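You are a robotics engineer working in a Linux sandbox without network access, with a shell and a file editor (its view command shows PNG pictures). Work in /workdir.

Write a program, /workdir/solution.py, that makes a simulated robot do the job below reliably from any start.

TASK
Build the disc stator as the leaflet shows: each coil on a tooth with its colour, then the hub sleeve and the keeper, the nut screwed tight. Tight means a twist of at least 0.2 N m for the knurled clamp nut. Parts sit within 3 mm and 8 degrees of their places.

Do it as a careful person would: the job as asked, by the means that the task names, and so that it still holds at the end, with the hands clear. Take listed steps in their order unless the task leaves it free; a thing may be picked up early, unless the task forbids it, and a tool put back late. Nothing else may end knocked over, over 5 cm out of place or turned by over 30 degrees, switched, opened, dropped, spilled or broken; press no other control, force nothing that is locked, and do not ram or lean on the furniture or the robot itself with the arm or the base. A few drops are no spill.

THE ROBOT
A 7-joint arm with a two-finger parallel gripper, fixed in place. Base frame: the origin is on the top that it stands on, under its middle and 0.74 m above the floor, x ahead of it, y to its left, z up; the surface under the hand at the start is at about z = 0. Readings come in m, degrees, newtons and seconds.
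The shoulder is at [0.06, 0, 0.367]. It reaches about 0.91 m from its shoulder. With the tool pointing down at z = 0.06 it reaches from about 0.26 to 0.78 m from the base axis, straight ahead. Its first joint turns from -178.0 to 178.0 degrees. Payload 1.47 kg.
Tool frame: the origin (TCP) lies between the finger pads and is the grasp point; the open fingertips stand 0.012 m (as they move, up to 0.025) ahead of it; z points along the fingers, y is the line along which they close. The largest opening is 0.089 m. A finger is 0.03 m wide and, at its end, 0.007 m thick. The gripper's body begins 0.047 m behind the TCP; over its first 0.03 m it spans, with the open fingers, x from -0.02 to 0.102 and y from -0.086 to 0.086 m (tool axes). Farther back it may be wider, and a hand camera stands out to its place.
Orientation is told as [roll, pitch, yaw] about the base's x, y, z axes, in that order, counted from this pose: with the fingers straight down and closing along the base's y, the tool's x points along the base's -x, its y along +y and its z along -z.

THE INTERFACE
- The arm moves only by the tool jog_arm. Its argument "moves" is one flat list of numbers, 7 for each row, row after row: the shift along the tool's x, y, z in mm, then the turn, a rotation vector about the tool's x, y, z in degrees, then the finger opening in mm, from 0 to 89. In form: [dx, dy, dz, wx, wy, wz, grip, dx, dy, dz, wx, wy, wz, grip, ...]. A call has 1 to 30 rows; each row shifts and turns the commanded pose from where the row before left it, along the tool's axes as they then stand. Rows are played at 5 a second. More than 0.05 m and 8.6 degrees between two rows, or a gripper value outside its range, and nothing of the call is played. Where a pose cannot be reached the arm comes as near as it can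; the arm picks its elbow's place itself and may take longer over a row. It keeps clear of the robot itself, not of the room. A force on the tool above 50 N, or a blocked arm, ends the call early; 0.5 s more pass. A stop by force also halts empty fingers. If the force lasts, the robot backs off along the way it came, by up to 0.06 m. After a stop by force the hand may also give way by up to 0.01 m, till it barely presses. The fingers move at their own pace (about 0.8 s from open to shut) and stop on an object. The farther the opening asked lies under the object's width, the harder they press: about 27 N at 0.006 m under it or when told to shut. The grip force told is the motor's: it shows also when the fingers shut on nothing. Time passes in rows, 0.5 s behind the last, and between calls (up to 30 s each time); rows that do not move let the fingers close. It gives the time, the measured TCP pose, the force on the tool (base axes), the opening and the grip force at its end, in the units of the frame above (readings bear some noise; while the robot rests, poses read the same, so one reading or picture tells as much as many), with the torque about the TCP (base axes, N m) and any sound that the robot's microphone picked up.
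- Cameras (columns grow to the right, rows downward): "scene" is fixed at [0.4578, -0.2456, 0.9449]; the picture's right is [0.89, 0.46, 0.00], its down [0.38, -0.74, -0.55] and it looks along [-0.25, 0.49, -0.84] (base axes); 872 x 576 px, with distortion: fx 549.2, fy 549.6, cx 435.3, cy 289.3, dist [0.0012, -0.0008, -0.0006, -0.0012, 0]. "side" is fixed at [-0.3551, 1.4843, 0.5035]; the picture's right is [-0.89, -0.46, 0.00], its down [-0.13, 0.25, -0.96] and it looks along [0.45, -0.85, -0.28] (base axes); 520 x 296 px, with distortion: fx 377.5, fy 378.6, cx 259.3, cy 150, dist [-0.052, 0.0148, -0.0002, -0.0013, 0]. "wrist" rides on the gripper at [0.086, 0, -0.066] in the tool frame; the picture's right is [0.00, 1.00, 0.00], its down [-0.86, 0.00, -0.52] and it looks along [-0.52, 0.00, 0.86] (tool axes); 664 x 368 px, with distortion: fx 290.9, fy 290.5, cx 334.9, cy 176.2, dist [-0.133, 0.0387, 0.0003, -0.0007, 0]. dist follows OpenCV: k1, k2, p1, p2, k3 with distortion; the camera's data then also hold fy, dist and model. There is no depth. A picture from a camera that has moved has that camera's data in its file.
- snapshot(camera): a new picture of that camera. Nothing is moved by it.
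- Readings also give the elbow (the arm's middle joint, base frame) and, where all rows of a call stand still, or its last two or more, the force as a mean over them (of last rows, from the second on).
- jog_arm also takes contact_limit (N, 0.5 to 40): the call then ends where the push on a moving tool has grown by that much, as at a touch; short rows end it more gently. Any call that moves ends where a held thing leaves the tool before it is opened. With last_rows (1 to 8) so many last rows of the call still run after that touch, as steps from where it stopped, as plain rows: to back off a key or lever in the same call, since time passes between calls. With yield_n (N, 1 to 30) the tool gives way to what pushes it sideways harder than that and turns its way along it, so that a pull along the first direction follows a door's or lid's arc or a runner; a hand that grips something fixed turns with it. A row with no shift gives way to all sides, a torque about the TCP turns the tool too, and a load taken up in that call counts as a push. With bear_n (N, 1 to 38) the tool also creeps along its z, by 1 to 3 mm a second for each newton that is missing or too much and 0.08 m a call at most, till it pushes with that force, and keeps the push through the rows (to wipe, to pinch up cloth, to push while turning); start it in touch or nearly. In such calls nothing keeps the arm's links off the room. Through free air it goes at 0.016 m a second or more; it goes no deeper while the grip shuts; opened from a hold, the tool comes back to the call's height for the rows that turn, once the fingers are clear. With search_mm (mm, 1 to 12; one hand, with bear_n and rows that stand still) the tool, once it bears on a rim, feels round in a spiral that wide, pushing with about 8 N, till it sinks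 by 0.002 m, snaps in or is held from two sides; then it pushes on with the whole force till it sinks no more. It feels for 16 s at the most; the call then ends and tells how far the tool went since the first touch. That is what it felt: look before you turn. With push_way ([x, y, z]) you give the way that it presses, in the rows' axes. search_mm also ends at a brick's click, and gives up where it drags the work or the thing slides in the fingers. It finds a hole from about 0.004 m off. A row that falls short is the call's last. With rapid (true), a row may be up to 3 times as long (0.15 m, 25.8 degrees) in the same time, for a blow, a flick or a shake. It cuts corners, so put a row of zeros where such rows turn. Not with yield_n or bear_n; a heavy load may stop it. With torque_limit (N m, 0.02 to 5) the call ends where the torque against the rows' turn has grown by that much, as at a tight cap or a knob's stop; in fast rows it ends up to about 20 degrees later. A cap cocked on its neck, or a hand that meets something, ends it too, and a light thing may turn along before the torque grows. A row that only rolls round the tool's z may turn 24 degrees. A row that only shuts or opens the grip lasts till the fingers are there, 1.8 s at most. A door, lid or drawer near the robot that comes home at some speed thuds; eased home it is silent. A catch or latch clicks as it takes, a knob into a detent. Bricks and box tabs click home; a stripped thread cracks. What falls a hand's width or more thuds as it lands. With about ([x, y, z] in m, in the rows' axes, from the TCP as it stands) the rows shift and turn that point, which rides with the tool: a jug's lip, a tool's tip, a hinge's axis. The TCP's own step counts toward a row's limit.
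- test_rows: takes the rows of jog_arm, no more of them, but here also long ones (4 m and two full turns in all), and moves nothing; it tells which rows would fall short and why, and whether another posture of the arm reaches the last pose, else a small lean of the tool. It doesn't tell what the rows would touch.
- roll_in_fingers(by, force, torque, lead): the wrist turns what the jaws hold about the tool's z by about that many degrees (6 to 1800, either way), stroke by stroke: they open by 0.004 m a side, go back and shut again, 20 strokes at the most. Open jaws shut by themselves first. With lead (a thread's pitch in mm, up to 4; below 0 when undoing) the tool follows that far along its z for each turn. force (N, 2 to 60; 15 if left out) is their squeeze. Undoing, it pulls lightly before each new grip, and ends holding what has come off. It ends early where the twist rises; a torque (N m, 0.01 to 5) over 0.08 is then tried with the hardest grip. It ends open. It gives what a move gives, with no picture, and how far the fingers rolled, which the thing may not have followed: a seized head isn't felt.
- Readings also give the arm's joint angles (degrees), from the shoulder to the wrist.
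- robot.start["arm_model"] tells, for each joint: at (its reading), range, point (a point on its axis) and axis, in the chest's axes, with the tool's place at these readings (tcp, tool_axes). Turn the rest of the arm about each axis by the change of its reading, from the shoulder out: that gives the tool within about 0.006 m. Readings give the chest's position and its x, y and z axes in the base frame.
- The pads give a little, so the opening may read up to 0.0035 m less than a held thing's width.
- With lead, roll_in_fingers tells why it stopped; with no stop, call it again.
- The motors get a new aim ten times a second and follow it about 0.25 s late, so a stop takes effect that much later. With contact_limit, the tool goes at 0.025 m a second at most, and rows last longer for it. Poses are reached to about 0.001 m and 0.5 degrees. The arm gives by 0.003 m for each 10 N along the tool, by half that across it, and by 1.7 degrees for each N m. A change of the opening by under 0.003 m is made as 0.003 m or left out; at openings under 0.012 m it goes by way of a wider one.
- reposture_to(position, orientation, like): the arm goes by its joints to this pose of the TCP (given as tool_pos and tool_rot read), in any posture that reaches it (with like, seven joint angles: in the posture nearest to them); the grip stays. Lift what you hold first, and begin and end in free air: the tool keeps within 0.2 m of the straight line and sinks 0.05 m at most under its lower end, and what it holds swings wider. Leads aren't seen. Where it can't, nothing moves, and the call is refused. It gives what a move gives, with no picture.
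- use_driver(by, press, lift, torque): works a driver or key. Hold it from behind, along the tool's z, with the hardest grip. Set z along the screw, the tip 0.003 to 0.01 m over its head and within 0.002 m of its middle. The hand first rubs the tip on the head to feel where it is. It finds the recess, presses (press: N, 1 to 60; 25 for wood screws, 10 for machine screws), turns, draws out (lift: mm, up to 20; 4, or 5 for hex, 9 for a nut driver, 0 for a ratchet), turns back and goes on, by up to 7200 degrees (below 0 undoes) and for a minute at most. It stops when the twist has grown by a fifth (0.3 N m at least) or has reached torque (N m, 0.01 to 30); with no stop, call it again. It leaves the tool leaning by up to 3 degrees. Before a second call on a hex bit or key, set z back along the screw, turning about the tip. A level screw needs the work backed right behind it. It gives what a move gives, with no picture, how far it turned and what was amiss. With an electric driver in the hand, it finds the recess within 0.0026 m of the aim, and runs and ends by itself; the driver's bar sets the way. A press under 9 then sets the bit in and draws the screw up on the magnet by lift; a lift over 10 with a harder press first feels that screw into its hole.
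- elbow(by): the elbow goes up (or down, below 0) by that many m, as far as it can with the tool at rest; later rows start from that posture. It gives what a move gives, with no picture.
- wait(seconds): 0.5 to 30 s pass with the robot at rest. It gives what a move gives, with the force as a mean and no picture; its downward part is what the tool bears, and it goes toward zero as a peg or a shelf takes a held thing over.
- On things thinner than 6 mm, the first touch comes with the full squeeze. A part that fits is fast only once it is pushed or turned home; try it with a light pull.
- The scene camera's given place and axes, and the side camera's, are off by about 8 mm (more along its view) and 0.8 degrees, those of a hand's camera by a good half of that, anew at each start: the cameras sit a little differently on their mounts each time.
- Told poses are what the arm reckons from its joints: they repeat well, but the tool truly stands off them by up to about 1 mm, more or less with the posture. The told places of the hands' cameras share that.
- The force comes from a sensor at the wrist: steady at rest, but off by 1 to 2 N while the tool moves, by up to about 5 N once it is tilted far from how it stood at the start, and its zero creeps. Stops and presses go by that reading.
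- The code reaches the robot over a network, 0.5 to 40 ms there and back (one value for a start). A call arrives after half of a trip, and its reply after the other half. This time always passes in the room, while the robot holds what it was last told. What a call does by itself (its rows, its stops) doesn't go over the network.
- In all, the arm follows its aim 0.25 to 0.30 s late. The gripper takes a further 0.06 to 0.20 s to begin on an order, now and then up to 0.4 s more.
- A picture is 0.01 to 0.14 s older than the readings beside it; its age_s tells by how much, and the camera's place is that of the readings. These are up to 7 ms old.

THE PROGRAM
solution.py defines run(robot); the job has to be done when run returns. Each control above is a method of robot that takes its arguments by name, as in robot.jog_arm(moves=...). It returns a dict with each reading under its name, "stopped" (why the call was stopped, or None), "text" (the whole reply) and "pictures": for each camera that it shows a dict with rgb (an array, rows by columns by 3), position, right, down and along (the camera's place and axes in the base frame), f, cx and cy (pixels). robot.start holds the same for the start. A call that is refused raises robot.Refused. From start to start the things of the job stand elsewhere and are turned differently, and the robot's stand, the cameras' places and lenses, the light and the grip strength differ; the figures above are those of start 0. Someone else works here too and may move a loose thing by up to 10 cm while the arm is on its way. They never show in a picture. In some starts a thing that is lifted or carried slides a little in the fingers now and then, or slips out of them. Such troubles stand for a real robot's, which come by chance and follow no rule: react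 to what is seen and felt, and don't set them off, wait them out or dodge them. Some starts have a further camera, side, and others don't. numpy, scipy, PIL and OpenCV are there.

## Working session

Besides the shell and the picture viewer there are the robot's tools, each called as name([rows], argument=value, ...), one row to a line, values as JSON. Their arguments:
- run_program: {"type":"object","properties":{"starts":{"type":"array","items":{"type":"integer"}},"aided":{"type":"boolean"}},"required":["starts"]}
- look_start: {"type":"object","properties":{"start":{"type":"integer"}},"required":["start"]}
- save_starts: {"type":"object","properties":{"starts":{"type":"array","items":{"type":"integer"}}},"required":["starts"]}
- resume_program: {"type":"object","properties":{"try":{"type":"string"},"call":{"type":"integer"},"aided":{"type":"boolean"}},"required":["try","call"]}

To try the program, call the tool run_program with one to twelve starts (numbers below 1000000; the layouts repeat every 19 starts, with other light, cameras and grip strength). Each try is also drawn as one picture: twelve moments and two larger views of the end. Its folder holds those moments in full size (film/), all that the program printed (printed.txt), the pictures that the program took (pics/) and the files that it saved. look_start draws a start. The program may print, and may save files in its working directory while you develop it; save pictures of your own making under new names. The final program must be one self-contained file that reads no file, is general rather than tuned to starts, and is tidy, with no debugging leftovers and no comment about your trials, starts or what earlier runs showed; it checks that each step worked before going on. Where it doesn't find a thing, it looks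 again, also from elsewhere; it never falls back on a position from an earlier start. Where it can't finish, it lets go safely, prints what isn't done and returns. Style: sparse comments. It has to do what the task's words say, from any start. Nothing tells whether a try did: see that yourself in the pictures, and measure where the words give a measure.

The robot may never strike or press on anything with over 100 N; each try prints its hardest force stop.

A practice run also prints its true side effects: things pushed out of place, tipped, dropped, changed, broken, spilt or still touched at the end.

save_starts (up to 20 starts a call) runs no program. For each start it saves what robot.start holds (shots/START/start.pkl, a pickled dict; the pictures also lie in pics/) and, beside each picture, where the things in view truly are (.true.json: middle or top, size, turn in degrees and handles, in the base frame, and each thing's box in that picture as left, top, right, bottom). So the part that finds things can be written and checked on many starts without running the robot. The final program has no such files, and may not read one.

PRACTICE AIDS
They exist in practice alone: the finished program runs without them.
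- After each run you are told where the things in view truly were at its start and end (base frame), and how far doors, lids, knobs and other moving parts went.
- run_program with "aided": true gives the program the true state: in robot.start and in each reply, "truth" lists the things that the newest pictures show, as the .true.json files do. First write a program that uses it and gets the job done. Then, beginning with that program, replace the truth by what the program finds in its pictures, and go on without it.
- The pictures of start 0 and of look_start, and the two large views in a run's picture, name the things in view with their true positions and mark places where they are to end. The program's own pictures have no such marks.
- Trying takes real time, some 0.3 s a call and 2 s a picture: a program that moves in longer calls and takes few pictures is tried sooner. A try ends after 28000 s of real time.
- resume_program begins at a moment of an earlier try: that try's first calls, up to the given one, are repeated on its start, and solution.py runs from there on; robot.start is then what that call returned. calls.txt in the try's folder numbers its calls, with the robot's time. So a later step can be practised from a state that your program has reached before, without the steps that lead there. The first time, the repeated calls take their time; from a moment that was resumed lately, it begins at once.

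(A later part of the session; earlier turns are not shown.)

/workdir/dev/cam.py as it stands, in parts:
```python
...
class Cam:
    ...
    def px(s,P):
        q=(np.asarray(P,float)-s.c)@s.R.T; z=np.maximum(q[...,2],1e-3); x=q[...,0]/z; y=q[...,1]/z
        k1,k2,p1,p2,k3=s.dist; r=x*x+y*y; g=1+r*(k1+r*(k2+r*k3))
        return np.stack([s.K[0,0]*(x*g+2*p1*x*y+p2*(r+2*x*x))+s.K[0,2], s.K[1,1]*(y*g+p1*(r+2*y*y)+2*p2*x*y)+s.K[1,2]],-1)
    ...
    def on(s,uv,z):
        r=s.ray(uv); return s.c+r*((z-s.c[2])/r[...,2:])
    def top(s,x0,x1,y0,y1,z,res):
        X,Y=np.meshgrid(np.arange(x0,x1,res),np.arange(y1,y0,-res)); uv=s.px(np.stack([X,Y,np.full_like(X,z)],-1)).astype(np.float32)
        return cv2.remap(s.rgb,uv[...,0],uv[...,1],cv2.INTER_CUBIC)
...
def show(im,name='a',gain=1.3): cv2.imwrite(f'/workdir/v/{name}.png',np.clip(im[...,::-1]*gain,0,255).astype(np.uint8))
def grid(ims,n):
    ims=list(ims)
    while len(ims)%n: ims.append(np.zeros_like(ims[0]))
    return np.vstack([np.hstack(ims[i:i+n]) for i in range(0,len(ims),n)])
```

```bash
cd /workdir; cat runs/005_start7/printed.txt | cut -c1-200 | sed -E 's/ F \[/ F[/; s/ +/ /g'
```

```text
go [0.234 0.413 0.12 ] err [ 0.2 -0.2 -0.6] [-0. 0.1 0.2] F[-0.1, 0.1, -0.3] [-0.02, -0.03, -0.01] w 0.0887 0.0 None t 1.8 [69.0, 17.9, -1.8, 133.5, 1.4, 28.7, -114.1]
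go [0.2353 0.4117 0.1264] err [ 0.1 0.3 -0.4] [0.1 0. 0.2] F[-0.2, 0.0, -0.1] [0.0, -0.03, 0.0] w 0.0887 0.1 None t 2.6 [68.9, 16.8, -1.9, 133.6, 1.1, 29.5, -114.1]
go [0.235 0.4076 0.1236] err [0.2 0.4 0.6] [0.1 0. 0.1] F[-0.1, -0.2, 0.1] [0.02, -0.01, 0.01] w 0.0887 0.0 None t 3.4 [68.7, 16.6, -1.9, 134.5, 1.1, 28.9, -114.2]
go [0.247 0.4225 0.113 ] err [-0. 0.2 -0.1] [0. 0. 0.1] F[-0.1, 0.1, 0.1] [0.0, -0.02, 0.0] w 0.0887 0.1 None t 4.2 [70.4, 20.9, -4.1, 130.4, 3.1, 28.9, -116.2]
go [0.2213 0.4068 0.1204] err [ 0.4 -0.1 0.1] [ 0.1 -0.1 0.1] F[-0.3, -0.4, 0.0] [0.05, -0.03, 0.0] w 0.0887 0.0 None t 5.0 [72.1, 16.3, -3.6, 135.8, 2.0, 27.7, -113.3]
go [0.2107 0.4108 0.1075] err [0.3 0.3 0.6] [ 0.1 -0.1 0.1] F[0.0, 0.1, 0.0] [0.0, -0.01, 0.0] w 0.0887 0.0 None t 5.7 [72.9, 18.4, -2.9, 135.7, 2.0, 25.9, -111.7]
go [0.2267 0.4076 0.1168] err [-0.3 0.5 0.4] [0.1 0. 0.2] F[-0.1, -0.1, -0.4] [0.01, -0.01, -0.01] w 0.0887 0.0 None t 6.5 [71.1, 17.2, -3.1, 135.2, 2.1, 27.5, -113.9]
go [0.2381 0.4234 0.1187] err [-0.2 -0.6 -0.3] [0. 0. 0.1] F[-0.3, 0.1, -0.1] [-0.01, -0.05, 0.01] w 0.0887 0.1 None t 7.3 [70.3, 19.5, -3.0, 131.1, 2.0, 29.4, -114.4]
go [0.2477 0.4063 0.1235] err [ 0. 0.6 -0. ] [0.2 0. 0.2] F[-0.5, 0.4, -0.1] [-0.07, -0.07, 0.0] w 0.0887 0.0 None t 8.1 [68.6, 17.2, -3.2, 133.7, 2.0, 29.0, -116.4]
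small
go [0.2481 0.4063 0.1235] err [-0.5 0.4 -0.4] [0.1 0. 0.2] F[-0.3, 0.1, -0.3] [-0.01, -0.04, 0.0] w 0.0887 0.1 None t 8.9 [68.6, 17.3, -3.2, 133.6, 2.0, 29.1, -116.3]
go [0.2485 0.4063 0.1235] err [ 0.4 -0. -0.4] [0.1 0. 0.1] F[-0.3, 0.2, -0.3] [-0.03, -0.04, 0.0] w 0.0887 0.0 None t 9.7 [68.5, 17.3, -3.3, 133.5, 2.0, 29.1, -116.5]
go [0.2489 0.4063 0.1235] err [-0.2 -0. -0.5] [0.1 0. 0.2] F[-0.5, 0.1, -0.2] [-0.01, -0.07, 0.0] w 0.0887 0.2 None t 10.5 [68.5, 17.3, -3.3, 133.5, 2.0, 29.1, -116.5]
go [0.2493 0.4063 0.1235] err [-0.6 0.1 -0.4] [0.1 0. 0.2] F[-0.3, -0.1, 0.1] [0.02, -0.06, 0.0] w 0.0887 0.0 None t 11.3 [68.5, 17.3, -3.3, 133.5, 2.0, 29.1, -116.5]
go [0.2497 0.4063 0.1235] err [-1. 0.1 -0.4] [0.1 0. 0.1] F[-0.4, 0.3, -0.4] [-0.05, -0.06, 0.0] w 0.0887 0.1 None t 12.1 [68.5, 17.3, -3.3, 133.5, 2.0, 29.1, -116.5]
go [0.2501 0.4063 0.1235] err [-0.2 0.3 -0.7] [0. 0. 0.1] F[-0.1, 0.2, -0.2] [-0.03, -0.02, 0.0] w 0.0887 0.1 None t 12.8 [68.3, 17.4, -3.3, 133.4, 2.0, 29.2, -116.7]
go [0.2505 0.4063 0.1235] err [-0.6 0.3 -0.5] [0.1 0. 0.1] F[0.1, 0.3, 0.0] [-0.05, 0.02, 0.0] w 0.0887 0.1 None t 13.6 [68.3, 17.4, -3.3, 133.4, 2.0, 29.1, -116.7]
go [0.2509 0.4063 0.1235] err [-1. 0.3 -0.5] [0.1 0. 0.2] F[-0.2, 0.2, -0.2] [-0.03, -0.03, 0.0] w 0.0887 0.1 None t 14.4 [68.3, 17.4, -3.3, 133.4, 2.0, 29.1, -116.7]
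go [0.2509 0.4067 0.1235] err [ 0.2 0.4 -0.5] [0.1 0. 0.1] F[-0.2, -0.2, 0.1] [0.03, -0.02, 0.0] w 0.0887 0.0 None t 15.2 [68.3, 17.6, -3.3, 133.2, 2.0, 29.2, -116.7]
go [0.2509 0.4071 0.1235] err [ 0.1 -0. -0.5] [0.1 0. 0.2] F[-0.1, 0.0, 0.0] [0.0, -0.01, 0.0] w 0.0887 0.0 None t 16.0 [68.3, 17.5, -3.3, 133.2, 2.0, 29.2, -116.7]
go [0.2509 0.4075 0.1235] err [-0.7 0.4 -0.5] [0.1 0. 0.2] F[-0.3, 0.2, -0.3] [-0.02, -0.04, 0.0] w 0.0887 0.1 None t 16.8 [68.4, 17.6, -3.2, 133.1, 2.0, 29.2, -116.6]
go [0.2509 0.4079 0.1235] err [-0.6 -0.1 -0.5] [0.1 0. 0.1] F[-0.3, 0.1, 0.1] [-0.02, -0.04, 0.0] w 0.0887 0.2 None t 17.6 [68.3, 17.6, -3.2, 133.1, 2.0, 29.2, -116.6]
go [0.2509 0.4079 0.1231] err [-0.6 -0.1 -0.1] [0.1 0. 0.1] F[-0.2, 0.2, 0.0] [-0.04, -0.03, 0.0] w 0.0887 0.0 None t 18.4 [68.3, 17.6, -3.2, 133.1, 2.0, 29.2, -116.6]
go [0.2509 0.4079 0.1227] err [-0.6 -0.1 0.3] [0.1 0. 0.1] F[-0.1, -0.1, -0.2] [0.01, -0.01, 0.0] w 0.0887 0.0 None t 19.1 [68.3, 17.6, -3.2, 133.1, 2.0, 29.2, -116.6]
go [0.2509 0.4079 0.1223] err [ 0.1 0.5 -0.3] [0. 0. 0.1] F[-0.1, -0.1, 0.0] [0.01, -0.01, 0.0] w 0.0887 0.1 None t 19.9 [68.3, 17.9, -3.2, 132.9, 2.0, 29.2, -116.7]
go [0.2509 0.4079 0.1219] err [0.1 0.7 0.3] [0.1 0. 0.1] F[0.0, -0.2, 0.0] [0.03, 0.01, 0.0] w 0.0887 0.0 None t 20.7 [68.3, 17.9, -3.2, 132.9, 2.0, 29.2, -116.7]
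cal
go [0.234 0.413 0.12 ] err [-0.2 0.4 -0.1] [ 0.1 -0.1 0.2] F[-0.1, 0.0, 0.0] [0.0, 0.0, 0.0] w 0.0887 0.1 None t 21.5 [69.8, 17.9, -2.5, 133.5, 1.5, 28.6, -114.1]
go [0.234 0.413 0.12 ] err [-0.4 0.6 -0.3] [0.12 0.19 0.2 ] F[-0.1, -0.1, -0.1] [0.01, -0.01, 0.0] w 0.0887 0.0 None t 23.7 [80.9, 18.4, -13.1, 133.3, 8.9, 28.9, -59.5]
go [0.229 0.4043 0.11 ] err [-0.2 -0.2 0. ] [-0.04 0.14 -0. ] F[0.1, -0.1, -0.3] [0.01, 0.01, 0.0] w 0.0887 0.1 None t 25.9 [92.2, 19.9, -23.4, 135.1, 17.2, 27.7, -5.2]
go [0.234 0.413 0.12 ] err [-0.4 0.2 0.1] [ 0.1 0.1 -0.1] F[-0.2, 0.0, -0.1] [0.01, -0.04, 0.0] w 0.0887 0.0 None t 28.1 [104.0, 22.1, -35.3, 132.6, 24.9, 31.4, 49.3]
go [0.234 0.413 0.13 ] err [ 0.1 -0.3 0.3] [ 0.1 -0.17 0.1 ] F[-0.5, 0.1, 0.1] [-0.02, -0.07, 0.0] w 0.0887 0.0 None t 30.4 [117.6, 25.3, -49.1, 131.9, 33.5, 35.5, 103.0]
go [0.234 0.413 0.17 ] err [-0.1 0.3 0.2] [ 0. -0.2 0.1] F[0.0, 0.1, 0.0] [-0.01, 0.0, 0.0] w 0.0887 0.1 None t 32.6 [109.9, 14.4, -42.5, 132.4, 15.6, 37.8, 55.8]
go [0.214 0.3784 0.09 ] err [-0.3 0.2 0.9] [-0.07 0.27 0.2 ] F[-0.4, -0.1, -0.1] [0.02, -0.06, 0.0] w 0.0887 0.0 None t 34.8 [94.4, 19.7, -23.7, 140.8, 21.3, 22.6, -8.2]
go [0.249 0.387 0.08 ] err [-0.3 -0. 1.1] [-0.14 0.04 0.2 ] F[-0.6, 0.0, 0.0] [0.0, -0.07, 0.0] w 0.0887 0.2 None t 37.1 [77.2, 22.6, -11.7, 136.4, 11.9, 22.0, -64.9]
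touch
go [0.06 0.45 0.12] err [-1.2 0.1 0.9] [ 0.2 -0.1 0.1] F[0.1, 0.1, 0.1] [0.01, 0.02, 0.0] w 0.0887 0.0 None t 38.9 [106.1, 18.6, -15.3, 133.0, 9.8, 29.2, -7.1]
go [0.06 0.45 0.035] err [-0.5 0.6 0.8] [0.1 0. 0.2] F[-0.1, -0.2, -0.2] [0.03, -0.01, 0.0] w 0.0887 0.1 None t 39.9 [102.3, 32.7, -10.0, 130.5, 17.7, 17.9, -13.2]
go [0.06 0.45 0.035] err [-0.7 0. 0.5] [0.2 0. 0.2] F[-0.3, 0.0, 0.2] [0.0, -0.04, 0.0] w 0.0887 0.0 None t 40.7 [102.3, 32.7, -9.9, 130.7, 17.8, 17.7, -13.3]
go [0.06 0.45 0. ] err [-0.5 0.3 12.1] [0.1 0. 0.2] F[-0.3, -0.3, 0.3] [0.01, -0.05, -0.01] w 0.0887 0.6 stopped in row 15: the force on the tool changed by as much as was asked; the commanded pos
[0.0595 0.4503 0.0121]
go [0.06 0.45 0.035] err [-0.2 -0.3 -0.3] [0. 0. 0.] F[-0.1, 0.1, -0.1] [-0.02, -0.02, 0.0] w 0.0699 0.0 None t 45.5 [101.8, 32.8, -9.5, 130.6, 17.2, 17.6, -12.9]
go [0.06 0.45 0.035] err [-0.2 -0.3 -0.3] [0. 0. 0.] F[-0.2, 0.2, 0.2] [-0.04, -0.04, 0.0] w 0.0699 0.2 None t 46.3 [101.8, 32.8, -9.5, 130.6, 17.2, 17.6, -12.9]
go [0.06 0.45 0. ] err [-0.3 0. 18.4] [0. 0. 0.] F[-0.3, -0.2, 0.9] [0.02, -0.01, -0.01] w 0.0699 0.1 stopped in row 11: the force on the tool changed by as much as was asked; the commanded pose n
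[0.0597 0.45 0.0184]
go [0.06 0.45 0.035] err [0.6 0. 0. ] [-0.1 -0. 0. ] F[-0.4, 0.2, 0.0] [-0.03, -0.06, 0.0] w 0.0547 0.1 None t 50.3 [101.4, 32.8, -9.4, 130.5, 16.7, 17.7, -12.6]
go [0.06 0.45 0.035] err [ 0.6 0. -0.1] [-0.1 -0. 0. ] F[-0.3, -0.3, 0.0] [0.04, -0.05, 0.0] w 0.0547 0.0 None t 51.1 [101.4, 32.8, -9.3, 130.5, 16.7, 17.7, -12.6]
go [0.06 0.45 0. ] err [ 1.1 -0.1 21.9] [0. 0. 0.] F[-0.5, 0.2, 0.3] [0.0, -0.06, 0.01] w 0.0547 0.1 stopped in row 9: the force on the tool changed by as much as was asked; the commanded pose now l
[0.0611 0.4499 0.0219]
go [0.06 0.45 0.035] err [-0.4 -0.9 -1. ] [-0.1 -0. 0. ] F[-0.8, -0.1, -0.1] [0.0, -0.11, 0.0] w 0.042 0.0 None t 54.2 [101.3, 32.8, -9.1, 130.7, 16.4, 17.5, -12.3]
go [0.06 0.45 0.035] err [-0.3 -0.4 -0.9] [0. 0. 0.] F[-0.5, 0.1, 0.0] [-0.01, -0.07, 0.0] w 0.042 0.0 None t 55.0 [101.3, 32.9, -9.1, 130.6, 16.5, 17.5, -12.3]
go [0.06 0.45 0. ] err [-0.4 0.6 23.7] [0. 0. 0.] F[-0.4, 0.1, 0.1] [-0.02, -0.06, 0.0] w 0.042 0.0 stopped in row 8: the force on the tool changed by as much as was asked; the commanded pose now l
[0.0596 0.4506 0.0237]
go [0.06 0.45 0.035] err [ 0.3 -1.2 -0.6] [0. 0. 0.] F[-0.5, -0.1, 0.1] [0.02, -0.07, 0.0] w 0.0279 0.0 None t 58.5 [101.0, 32.7, -8.9, 130.8, 16.2, 17.4, -12.2]
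go [0.06 0.45 0.035] err [ 0.3 -1.2 -0.5] [0. 0. 0.] F[-0.3, -0.1, 0.3] [0.01, -0.05, 0.0] w 0.0279 0.1 None t 59.3 [101.0, 32.7, -8.9, 130.8, 16.2, 17.4, -12.2]
go [0.06 0.45 0. ] err [-0.1 -0.2 24.8] [0. 0. 0.] F[-0.6, -0.3, 0.4] [0.01, -0.08, 0.0] w 0.0279 0.1 stopped in row 8: the force on the tool changed by as much as was asked; the commanded pose now 
[0.0599 0.4498 0.0248]
go [0.06 0.45 0.035] err [-0.1 -0.6 -0.2] [0. 0. 0.] F[-0.5, 0.2, 0.0] [-0.04, -0.07, -0.01] w 0.0 22.5 None t 62.7 [100.9, 32.7, -8.8, 130.7, 15.9, 17.5, -11.9]
go [0.06 0.45 0.035] err [-0.1 -0.7 -0.3] [-0.1 -0. 0. ] F[-0.4, 0.1, 0.0] [-0.02, -0.05, 0.0] w 0.0 22.7 None t 63.5 [100.9, 32.7, -8.8, 130.7, 15.9, 17.5, -11.9]
go [0.06 0.45 0. ] err [-0.4 -0.1 24.3] [0. 0. 0.] F[-0.3, -0.1, 0.2] [0.02, -0.05, 0.0] w 0.0 22.5 stopped in row 8: the force on the tool changed by as much as was asked; the commanded pose now li
[0.0596 0.4499 0.0243]
time_s: 65.5
tool_pos: [0.0596, 0.4499, 0.0243]
tool_rot: [0.0, 0.1, -89.8]
ft_force: [-0.3, -0.1, 0.2]
moment: [0.02, -0.05, 0.0]
grip_width: 0.0
grip_force: 22.5
joint angles: [100.1, 34.6, -7.9, 130.0, 16.2, 16.2, -12.1]
elbow: [0.0299, 0.2069, 0.579]
joints allow a turn about the tool's z of: [220.0, -220.0]
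chest position: [-0.0001, 0.0001, 0.367]
chest axes: [[1.0, 0.0, 0.0], [0.0, 1.0, 0.0], [0.0, 0.0, 1.0]]
stopped in row 8: the force on the tool changed by as much as was asked; the commanded pose now lies on the row's line, as far along as the tool got
go [0.06 0.45 0.12] err [ 0. -0.3 -0.4] [-0.4 -0. -0.1] F[-0.3, 0.1, 0.1] [-0.02, -0.04, 0.0] w 0.0887 0.1 None t 66.9 [104.2, 18.8, -13.6, 132.7, 8.8, 29.6, -6.5]
go [0.241 0.584 0.06 ] err [ 0.1 -0.4 -0.5] [-0.5 0.1 0.1] F[-0.4, -0.2, -0.1] [0.04, -0.05, 0.0] w 0.0887 0.0 None t 68.7 [82.3, 50.2, -11.5, 90.0, 13.3, 41.7, -25.3]
go [0.241 0.584 0.1 ] err [ 0.5 -0.1 -0.1] [-0.3 -0. 0.1] F[-0.3, -0.3, -0.1] [0.04, -0.04, 0.0] w 0.0887 0.1 None t 69.6 [82.7, 45.3, -12.1, 91.2, 12.0, 45.0, -24.6]
go [0.267 0.599 0.06 ] err [ 0.6 -0.5 0.3] [-0.24 -0.21 -0. ] F[-0.4, -0.3, 0.3] [0.04, -0.04, 0.0] w 0.0887 0.2 None t 71.8 [71.9, 53.0, -1.2, 83.3, 1.0, 43.9, -79.6]
go [0.215 0.599 0.06 ] err [ 0.7 -0.5 -1.2] [-0.1 0.17 -0.2 ] F[-0.3, -0.1, 0.2] [0.03, -0.05, 0.0] w 0.0887 0.1 None t 75.7 [94.3, 53.8, -23.7, 87.3, 27.6, 44.8, 29.5]
go [0.416 0.488 0.06 ] err [-0.7 -0.7 -0.2] [-0.2 0.3 -0.3] F[-0.5, 0.0, 0.1] [-0.01, -0.07, 0.0] w 0.0887 0.0 None t 78.7 [65.1, 48.9, -13.2, 92.7, 15.6, 40.5, -45.5]
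go [0.416 0.488 0.1 ] err [-0.1 -1. -0.6] [-0.1 0.3 -0.3] F[-0.4, 0.2, 0.1] [-0.01, -0.05, 0.0] w 0.0887 0.0 None t 80.3 [65.4, 44.2, -13.9, 93.7, 14.1, 44.2, -44.6]
go [0.442 0.503 0.06 ] err [ 0.1 -1. -0.2] [-0.24 -0.21 -0.2 ] F[-0.6, -0.1, -0.1] [0.02, -0.1, 0.0] w 0.0887 0.0 None t 82.6 [54.2, 52.5, -1.7, 84.4, 1.5, 43.2, -97.8]
go [0.39 0.503 0.06 ] err [ 1.2 -1.3 -0.4] [-0.05 0.09 -0.1 ] F[-0.5, -0.1, 0.4] [0.01, -0.08, 0.0] w 0.0887 0.0 None t 86.4 [77.2, 51.2, -24.5, 92.7, 28.7, 42.5, 9.4]
go [0.241 0.614 0.08 ] err [ 1.4 -0.8 -1.5] [-0.21 -0.19 -0.1 ] F[-0.6, 0.2, 0.0] [-0.03, -0.1, 0.0] w 0.0597 0.0 None t 88.6 [83.6, 53.0, -13.6, 81.4, 14.4, 47.5, -22.4]
go [0.241 0.614 0.032] err [ 1.1 -0.6 -1.1] [-0.2 -0.09 -0.2 ] F[-0.5, -0.1, 0.3] [0.02, -0.07, 0.0] w 0.0597 0.0 None t 89.6 [82.5, 58.8, -12.0, 79.3, 14.8, 43.6, -22.4]
go [0.241 0.614 0.032] err [ 1.2 -0.8 -1.2] [-0.2 -0.09 -0.2 ] F[-0.6, -0.1, 0.0] [0.01, -0.09, 0.0] w 0.0296 0.0 None t 90.8 [82.5, 58.8, -12.0, 79.4, 14.8, 43.5, -22.4]
go [0.241 0.614 0.08 ] err [ 1.3 -1.1 -1.3] [-0.1 -0.1 -0.2] F[-0.7, -0.2, 0.3] [0.03, -0.09, 0.0] w 0.0296 0.0 None t 92.0 [84.0, 53.0, -14.0, 81.5, 15.0, 47.4, -22.6]
```

```bash
cd /workdir/dev; cat > t3.py <<'E'
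from cam import *
ims=[]
for k in [8,9,12,13,14,16]:
    d=pickle.load(open(f'../runs/005_start7/s{k:02d}.pkl','rb'))
    ims.append(cv2.resize(d['pictures']['wrist']['rgb'],None,fx=1.4,fy=1.4,interpolation=cv2.INTER_CUBIC))
    print(k,[t['centre'] for t in d['truth'] if t['name']=='red coil'])
show(grid(ims,2))
E
python3 t3.py
```

```text
8 [[0.223, 0.661, 0.01], [0.064, 0.266, 0.01], [0.4, 0.74, 0.01]]
9 [[0.212, 0.692, 0.01], [0.064, 0.266, 0.01], [0.4, 0.74, 0.01]]
12 [[0.212, 0.692, 0.01], [0.064, 0.266, 0.01], [0.4, 0.74, 0.01]]
13 [[0.212, 0.692, 0.01], [0.064, 0.266, 0.01], [0.4, 0.74, 0.01]]
14 [[0.212, 0.692, 0.01], [0.064, 0.266, 0.01], [0.4, 0.74, 0.01]]
16 [[0.212, 0.692, 0.01], [0.064, 0.266, 0.01], [0.4, 0.74, 0.01]]
```

View /workdir/v/a.png

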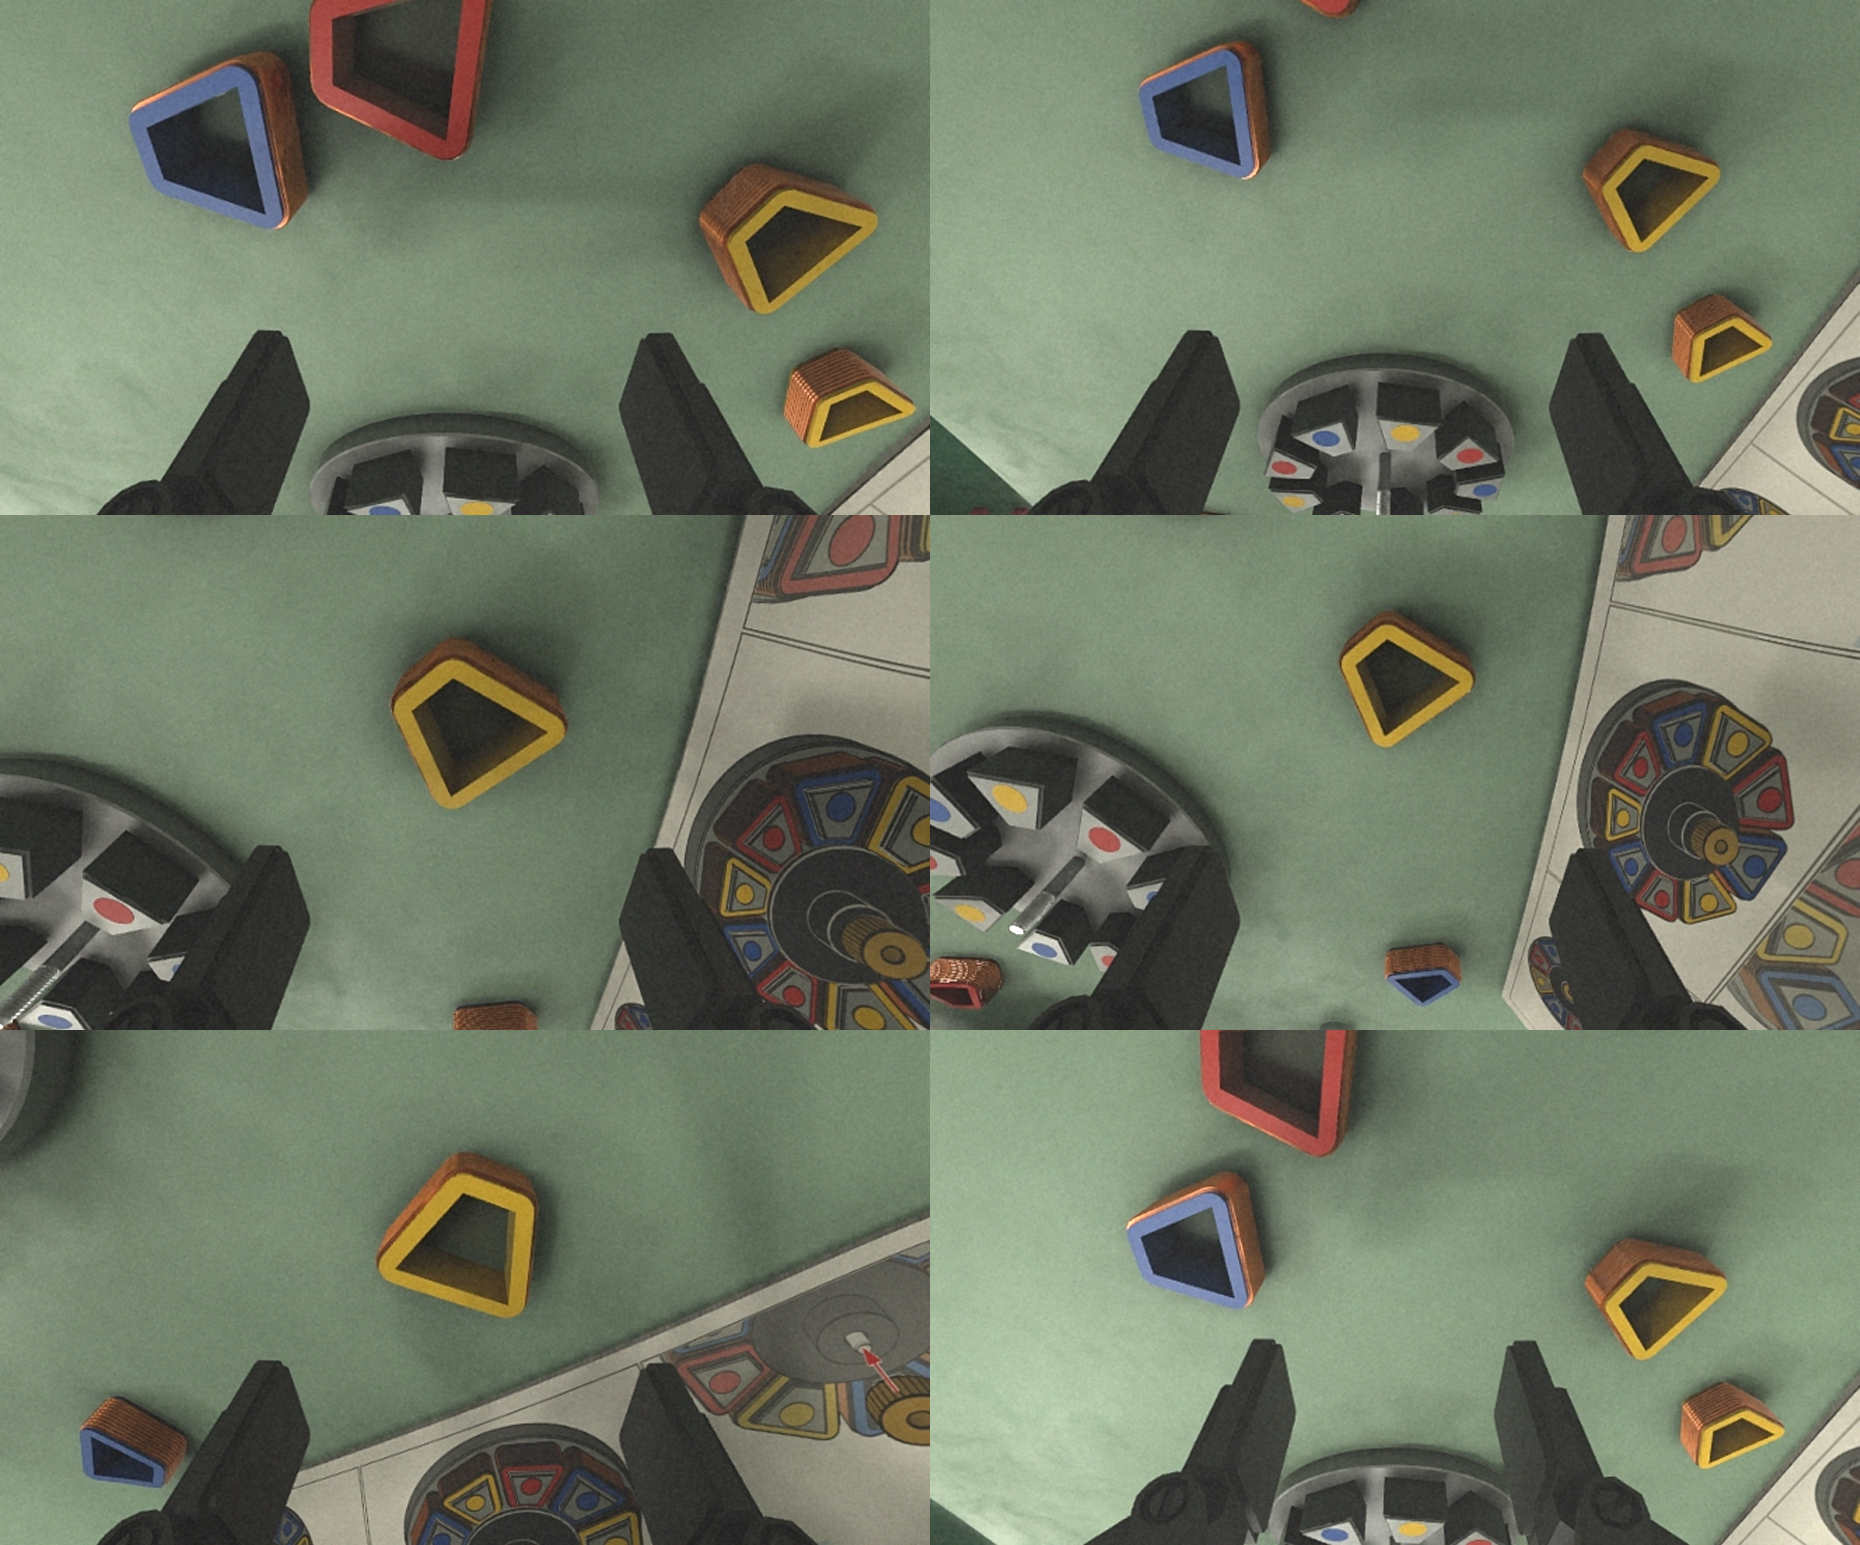

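```bash
cd /workdir/dev; cat > t4.py <<'E'
from cam import *
from scipy.optimize import least_squares
from scipy.spatial.transform import Rotation as Rot
from scipy.ndimage import map_coordinates
D=[pickle.load(open(f'../runs/005_start7/s{k:02d}.pkl','rb')) for k in range(17)]
def cam(d,x):
    c=Cam(d['pictures']['wrist']); c.c=c.c+x[:3]@c.R; c.R=Rot.from_rotvec(x[3:6]).as_matrix().T@c.R
    return c
def edges(c,P,N,reach=4):
    uv=c.px(P); n=c.px(P+N*1e-4)-uv
    T=np.cross([0,0,1],N); t=c.px(P+T*1e-4)-uv; m=np.stack([t[:,1],-t[:,0]],1); m*=np.sign((m*n).sum(1))[:,None]; m/=np.linalg.norm(m,axis=1)[:,None]
    s=np.arange(-reach,reach+.01,.25); q=uv[:,None]+s[None,:,None]*m[:,None]
    I=np.stack([map_coordinates(c.rgb[...,k].astype(float),[q[...,1],q[...,0]],order=1,cval=np.nan) for k in range(3)],-1)
    a=I[:,:4].mean(1); b=I[:,-4:].mean(1); dd=b-a; w=((I-a[:,None])*dd[:,None]).sum(2)/(dd*dd).sum(1)[:,None]
    e=reach-np.clip(w,-.2,1.2).mean(1)*(2*reach+.25)+.125
    ok=np.isfinite(e)&(np.linalg.norm(dd,axis=1)>25)
    return uv+e[:,None]*m,m,ok
th=np.linspace(0,2*np.pi,24,endpoint=False); U=np.stack([np.cos(th),np.sin(th),0*th],1)
def dots(g):
    cx,cy,yaw,R,z,r=g
    return np.concatenate([[cx+R*np.cos(yaw+k*2*np.pi/9),cy+R*np.sin(yaw+k*2*np.pi/9),z]+U*r for k in range(9)]),np.tile(U,(9,1))
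# blobs
obs=[]
for i,d in enumerate(D[:8]):
    c=cam(d,np.zeros(6)); f=c.rgb.astype(float); sat=(f.max(2)-f.min(2))/(f.max(2)+10)
    n,l,st,ce=cv2.connectedComponentsWithStats((sat>0.38).astype(np.uint8))
    for k in range(1,n):
        if st[k,4]>60 and st[k,4]>0.65*st[k,2]*st[k,3] and st[k,1]>0:
            p=c.on(ce[k],0.032)-[0.234,0.413,0]
            if 0.04<np.hypot(*p[:2])<0.08: obs.append((i,ce[k],np.arctan2(p[1],p[0])))
y0=np.radians(-112)
def res(x):
    o=[]
    for i,uv,a in obs:
        k=np.round((a-y0)/(2*np.pi/9)); aa=x[8]+k*2*np.pi/9
        o.append(cam(D[i],x).px([x[6]+x[9]*np.cos(aa),x[7]+x[9]*np.sin(aa),x[10]])-uv)
    return np.ravel(o)
r=least_squares(res,np.r_[np.zeros(6),0.234,0.413,y0,0.06,0.032],x_scale=1e-3,loss='soft_l1'); x=np.r_[r.x,0.007]
print(len(obs),np.round(x*1000,2),np.std(r.fun))
for it in range(3):
    P,N=dots(x[6:]); E=[edges(cam(d,x),P,N,3) for d in D[:8]]
    def res(x):
        P,N=dots(x[6:]); return np.concatenate([((cam(d,x).px(P)-e)*m).sum(1)[ok] for d,(e,m,ok) in zip(D,E)])
    r=least_squares(res,x,x_scale=1e-3,loss='cauchy',f_scale=0.4); x=r.x
    print(np.round(x*1000,2),np.degrees(x[3:6]),np.degrees(x[8]),np.median(abs(r.fun)))
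np.save('cal7.npy',x)
P,N=dots(x[6:])
for d in D[:8]:
    c=cam(d,x); e,m,ok=edges(c,P,N,3)
    r=least_squares(lambda y:((c.px(dots(np.r_[y[:3],x[9],y[3],x[11]])[0])-e)*m).sum(1)[ok],x[[6,7,8,10]],x_scale=1e-3,loss='cauchy',f_scale=0.4)
    print(np.round((r.x-x[[6,7,8,10]])*1000,2),np.median(abs(r.fun)))
res=0.0002
ims=[cam(D[0],x).top(x[6]-0.09,x[6]+0.09,x[7]-0.09,x[7]+0.09,x[10],res)]
c=cam(D[14],x); ims.append(c.top(0.416-0.03,0.416+0.03,0.518-0.03,0.518+0.03,0.02,res/3)[:900,:900])
show(np.hstack([i[:900] for i in ims]))
E
python3 t4.py
```

```text
69 [ 1.29000e+00  2.22200e+01 -3.25800e+01 -5.37000e+00 -2.81000e+00
 -3.96000e+00  2.33720e+02  4.13890e+02 -2.11669e+03  6.32200e+01
  7.85900e+01  7.00000e+00] 0.2682681895381824
[ 1.2400e+00  2.3900e+01 -3.5760e+01 -6.0200e+00 -2.4400e+00 -5.6700e+00
  2.3371e+02  4.1388e+02 -2.1148e+03  6.3230e+01  8.2290e+01  7.4400e+00] [-0.34518493 -0.13974154 -0.3248812 ] -121.16910342521155 0.1724149845889612
[ 1.23000e+00  2.48300e+01 -3.74600e+01 -6.14000e+00 -2.39000e+00
 -5.57000e+00  2.33710e+02  4.13880e+02 -2.11485e+03  6.32700e+01
  8.41600e+01  7.50000e+00] [-0.35166579 -0.13711736 -0.31938895] -121.17193726315588 0.17950819840081034
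[ 1.23000e+00  2.54900e+01 -3.85700e+01 -6.16000e+00 -2.41000e+00
 -5.48000e+00  2.33710e+02  4.13880e+02 -2.11494e+03  6.32800e+01
  8.54300e+01  7.51000e+00] [-0.35275156 -0.13809423 -0.31384053] -121.1772513540745 0.17812644164544528
[-0.16  0.01 -0.08  0.09] 0.09952281240994577
[ 0.04 -0.28 -0.47 -0.08] 0.11262609912773017
[ 0.11 -0.13  0.42 -0.07] 0.12548006379593135
[ 0.01 -0.05  0.73 -0.14] 0.08338552738051029
[ 0.01  0.06  1.12 -0.01] 0.08688506109770314
[-0.08  0.17  0.62 -0.32] 0.09325838289076757
[-0.18 -0.03 -0.53  0.06] 0.11779489898922177
[ 0.03  0.15 -0.95  0.01] 0.1490881747073303
```

View /workdir/v/a.png

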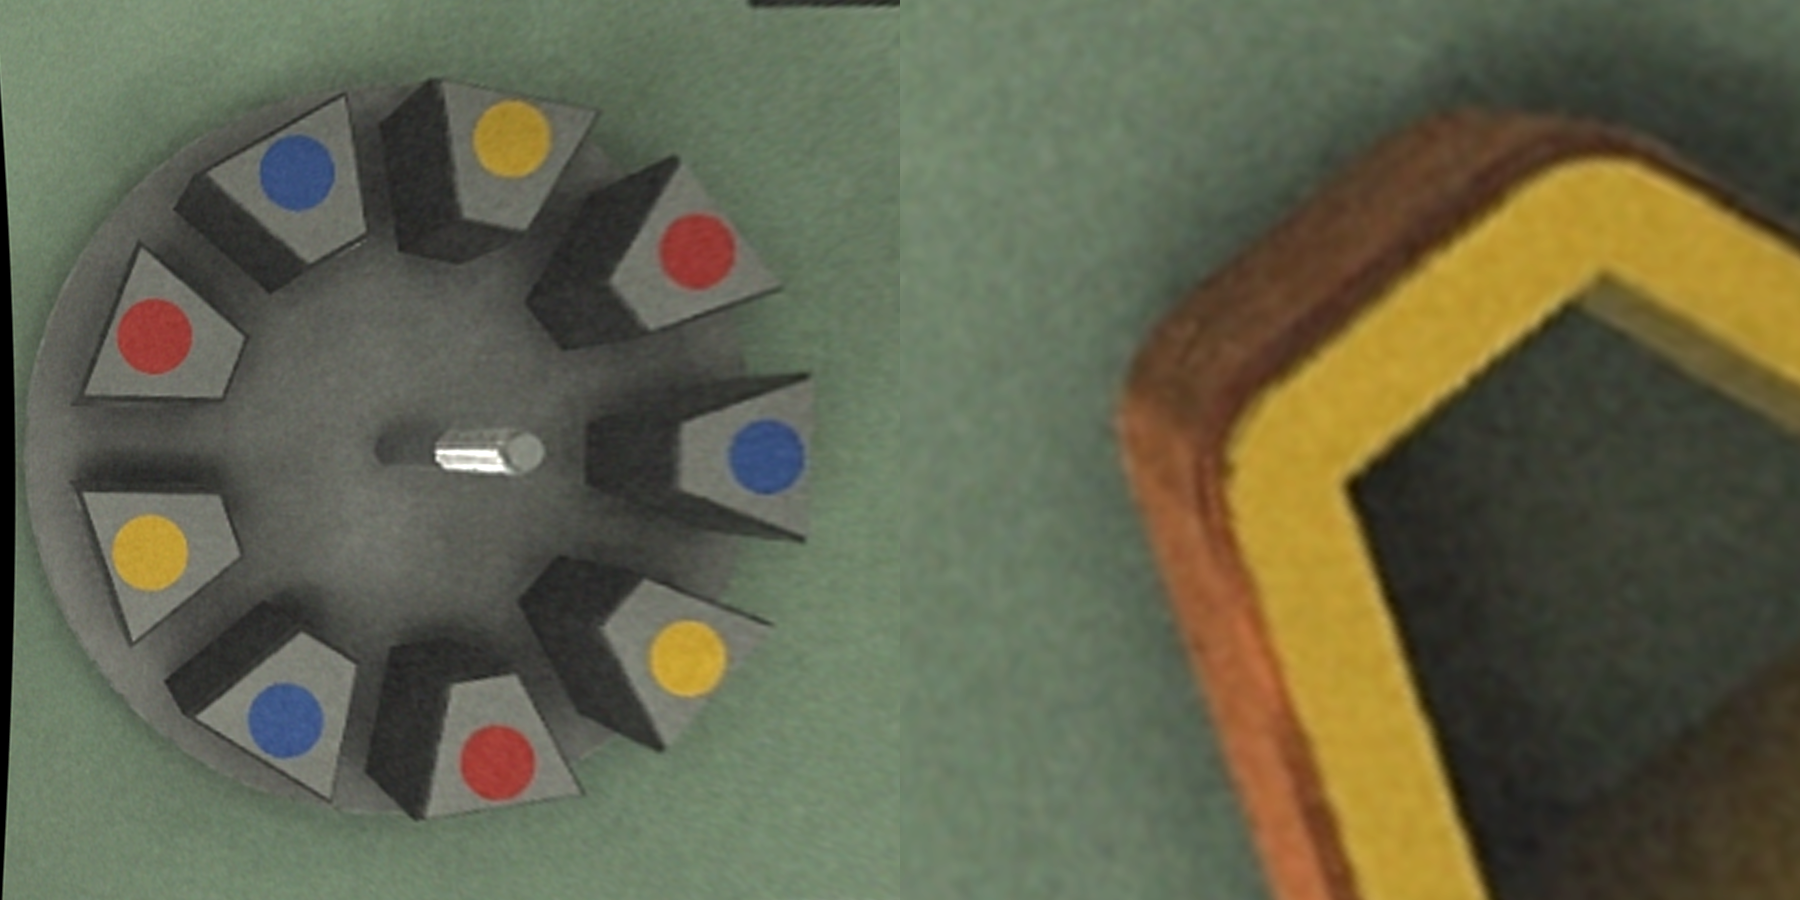

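```bash
cd /workdir/dev; cat > t5.py <<'E'
exec(open('t4.py').read().split('# blobs')[0])
x=np.load('cal7.npy')
def shift(x,dz):
    x=x.copy(); c=Cam(D[0]['pictures']['wrist']); x[:3]+=c.R@[0,0,dz]; x[10]+=dz; return x
x=shift(x,0.032-x[10]); print(np.round(x*1000,2))
def trap(a,b,wa,wb,off=0,n=8,m=0.12):
    V=np.array([[a,-wa],[b,-wb],[b,wb],[a,wa]]); P=[];N=[]
    for i in range(4):
        p,q=V[i],V[(i+1)%4]; t=(q-p)/np.linalg.norm(q-p); nn=np.array([t[1],-t[0]])
        for s in np.linspace(m,1-m,n): P.append(p+(q-p)*s+nn*off); N.append(nn)
    return np.c_[P,np.zeros(len(P))],np.c_[N,np.zeros(len(P))]
def coil(pose,sh,z=0.02):
    P1,N1=trap(-sh[0],sh[0],sh[1],sh[2]); P2,N2=trap(-sh[0],sh[0],sh[1],sh[2],sh[3])
    R=Rot.from_rotvec([0,0,pose[2]]).as_matrix()
    return np.r_[P1,P2]@R.T+[pose[0],pose[1],z],np.r_[N1,N2]@R.T
views={0:[12,13,14,15],1:[8,9,16],2:[8,9,16]}
poses=np.array([[0.416,0.518,np.radians(-51)],[0.343,0.606,np.radians(-33)],[0.17,0.634,np.radians(-2)]])
sh=np.array([0.0155,0.008,0.019,0.0045])
y=np.r_[x,poses.ravel(),sh]
for it,reach in enumerate([8,6,5,4,3,3,3]):
    P,N=dots(y[6:12]); E=[edges(cam(d,y),P,N,3) for d in D[:8]]
    F={(j,k):edges(cam(D[k],y),*coil(y[12+3*j:15+3*j],y[21:]),reach) for j in views for k in views[j]}
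    def res(y):
        P,N=dots(y[6:12]); o=[((cam(d,y).px(P)-e)*m).sum(1)[ok] for d,(e,m,ok) in zip(D,E)]
        o+=[((cam(D[k],y).px(coil(y[12+3*j:15+3*j],y[21:])[0])-e)*m).sum(1)[ok] for (j,k),(e,m,ok) in F.items()]
        return np.concatenate(o)
    r=least_squares(res,y,x_scale=1e-3,loss='cauchy',f_scale=0.5,max_nfev=30); y=r.x
    print(np.round(y[:12]*1000,2),np.degrees(y[8]),np.round(y[12:21].reshape(3,3)*[1000,1000,57.296],1).tolist(),np.round(y[21:]*1000,2),np.median(abs(r.fun[-500:])))
np.save('cal7b.npy',y)
def local(c,pose,z,h,res):
    X,Y=np.meshgrid(np.arange(-h,h,res),np.arange(h,-h,-res)); R=Rot.from_rotvec([0,0,pose[2]]).as_matrix()
    uv=c.px(np.stack([X,Y,0*X],-1)@R.T+[pose[0],pose[1],z]).astype(np.float32); im=cv2.remap(c.rgb,uv[...,0],uv[...,1],cv2.INTER_CUBIC)
    for a in np.arange(-h,h,0.005):
        for b in np.arange(-h,h,0.005): cv2.circle(im,(int(round((a+h)/res)),int(round((b+h)/res))),1,(255,255,255) if abs(a)+abs(b)>1e-4 else (0,255,0),-1)
    return im[:600,:600]
ims=[local(cam(D[k],y),y[12+3*j:15+3*j],0.02,0.03,0.0001) for j,k in [(0,12),(0,14),(2,8)]]
for k,t in [(0,7),(7,6),(6,5)]:
    a=y[8]+t*2*np.pi/9; ims.append(local(cam(D[k],y),[y[6]+0.06*np.cos(a),y[7]+0.06*np.sin(a),a],y[10],0.03,0.0001))
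show(grid(ims,3))
E
python3 t5.py
```

```text
[ 1.12000e+00 -2.21000e+00  7.12000e+00 -6.16000e+00 -2.41000e+00
 -5.48000e+00  2.33710e+02  4.13880e+02 -2.11494e+03  6.32800e+01
  3.20000e+01  7.51000e+00]
[ 1.48000e+00 -3.70000e-01  3.70000e+00 -7.88000e+00 -3.68000e+00
 -4.61000e+00  2.33730e+02  4.13960e+02 -2.11619e+03  6.32900e+01
  3.60500e+01  7.51000e+00] -121.24903298348451 [[415.6, 519.4, -50.8], [343.7, 607.5, -31.9], [169.2, 634.7, -0.8]] [14.63  7.44 18.24  5.2 ] 0.847115042752872
[ 1.50000e+00 -5.40000e-01  3.79000e+00 -8.04000e+00 -3.41000e+00
 -7.40000e+00  2.33730e+02  4.13980e+02 -2.11346e+03  6.33500e+01
  3.57700e+01  7.52000e+00] -121.09227876660742 [[415.5, 519.4, -50.6], [343.3, 607.7, -32.5], [169.5, 635.0, -1.3]] [14.43  7.52 18.1   5.13] 0.3110524054156105
[ 1.53000e+00 -4.80000e-01  3.81000e+00 -7.53000e+00 -3.45000e+00
 -8.86000e+00  2.33740e+02  4.13980e+02 -2.11211e+03  6.33500e+01
  3.57300e+01  7.52000e+00] -121.01472437142478 [[415.5, 519.5, -50.6], [343.2, 607.9, -32.4], [169.4, 634.9, -1.3]] [14.45  7.48 18.07  5.14] 0.267065123541407
[ 1.57000e+00 -4.60000e-01  3.78000e+00 -7.44000e+00 -3.63000e+00
 -9.40000e+00  2.33740e+02  4.13980e+02 -2.11166e+03  6.33600e+01
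  3.57200e+01  7.52000e+00] -120.98914413810391 [[415.5, 519.5, -50.7], [343.1, 608.0, -32.2], [169.4, 634.8, -1.3]] [14.47  7.48 18.05  5.16] 0.20093514086640318
[ 1.6400e+00 -4.8000e-01  3.6800e+00 -7.6100e+00 -3.9900e+00 -9.5700e+00
  2.3374e+02  4.1399e+02 -2.1116e+03  6.3400e+01  3.5750e+01  7.5300e+00] -120.98578439143677 [[415.5, 519.5, -50.7], [343.2, 608.0, -32.2], [169.3, 634.8, -1.6]] [14.49  7.51 18.07  5.14] 0.19354064157291653
[ 1.6500e+00 -4.8000e-01  3.6600e+00 -7.6200e+00 -4.0400e+00 -9.5800e+00
  2.3374e+02  4.1399e+02 -2.1116e+03  6.3400e+01  3.5750e+01  7.5300e+00] -120.98570001470542 [[415.5, 519.5, -50.7], [343.2, 608.0, -32.2], [169.3, 634.8, -1.6]] [14.49  7.51 18.07  5.14] 0.19720198864570004
[ 1.6500e+00 -4.8000e-01  3.6600e+00 -7.6200e+00 -4.0400e+00 -9.5900e+00
  2.3374e+02  4.1399e+02 -2.1116e+03  6.3400e+01  3.5750e+01  7.5300e+00] -120.98563437491943 [[415.5, 519.5, -50.7], [343.2, 608.0, -32.2], [169.3, 634.8, -1.6]] [14.49  7.52 18.07  5.14] 0.19728485061295703
```

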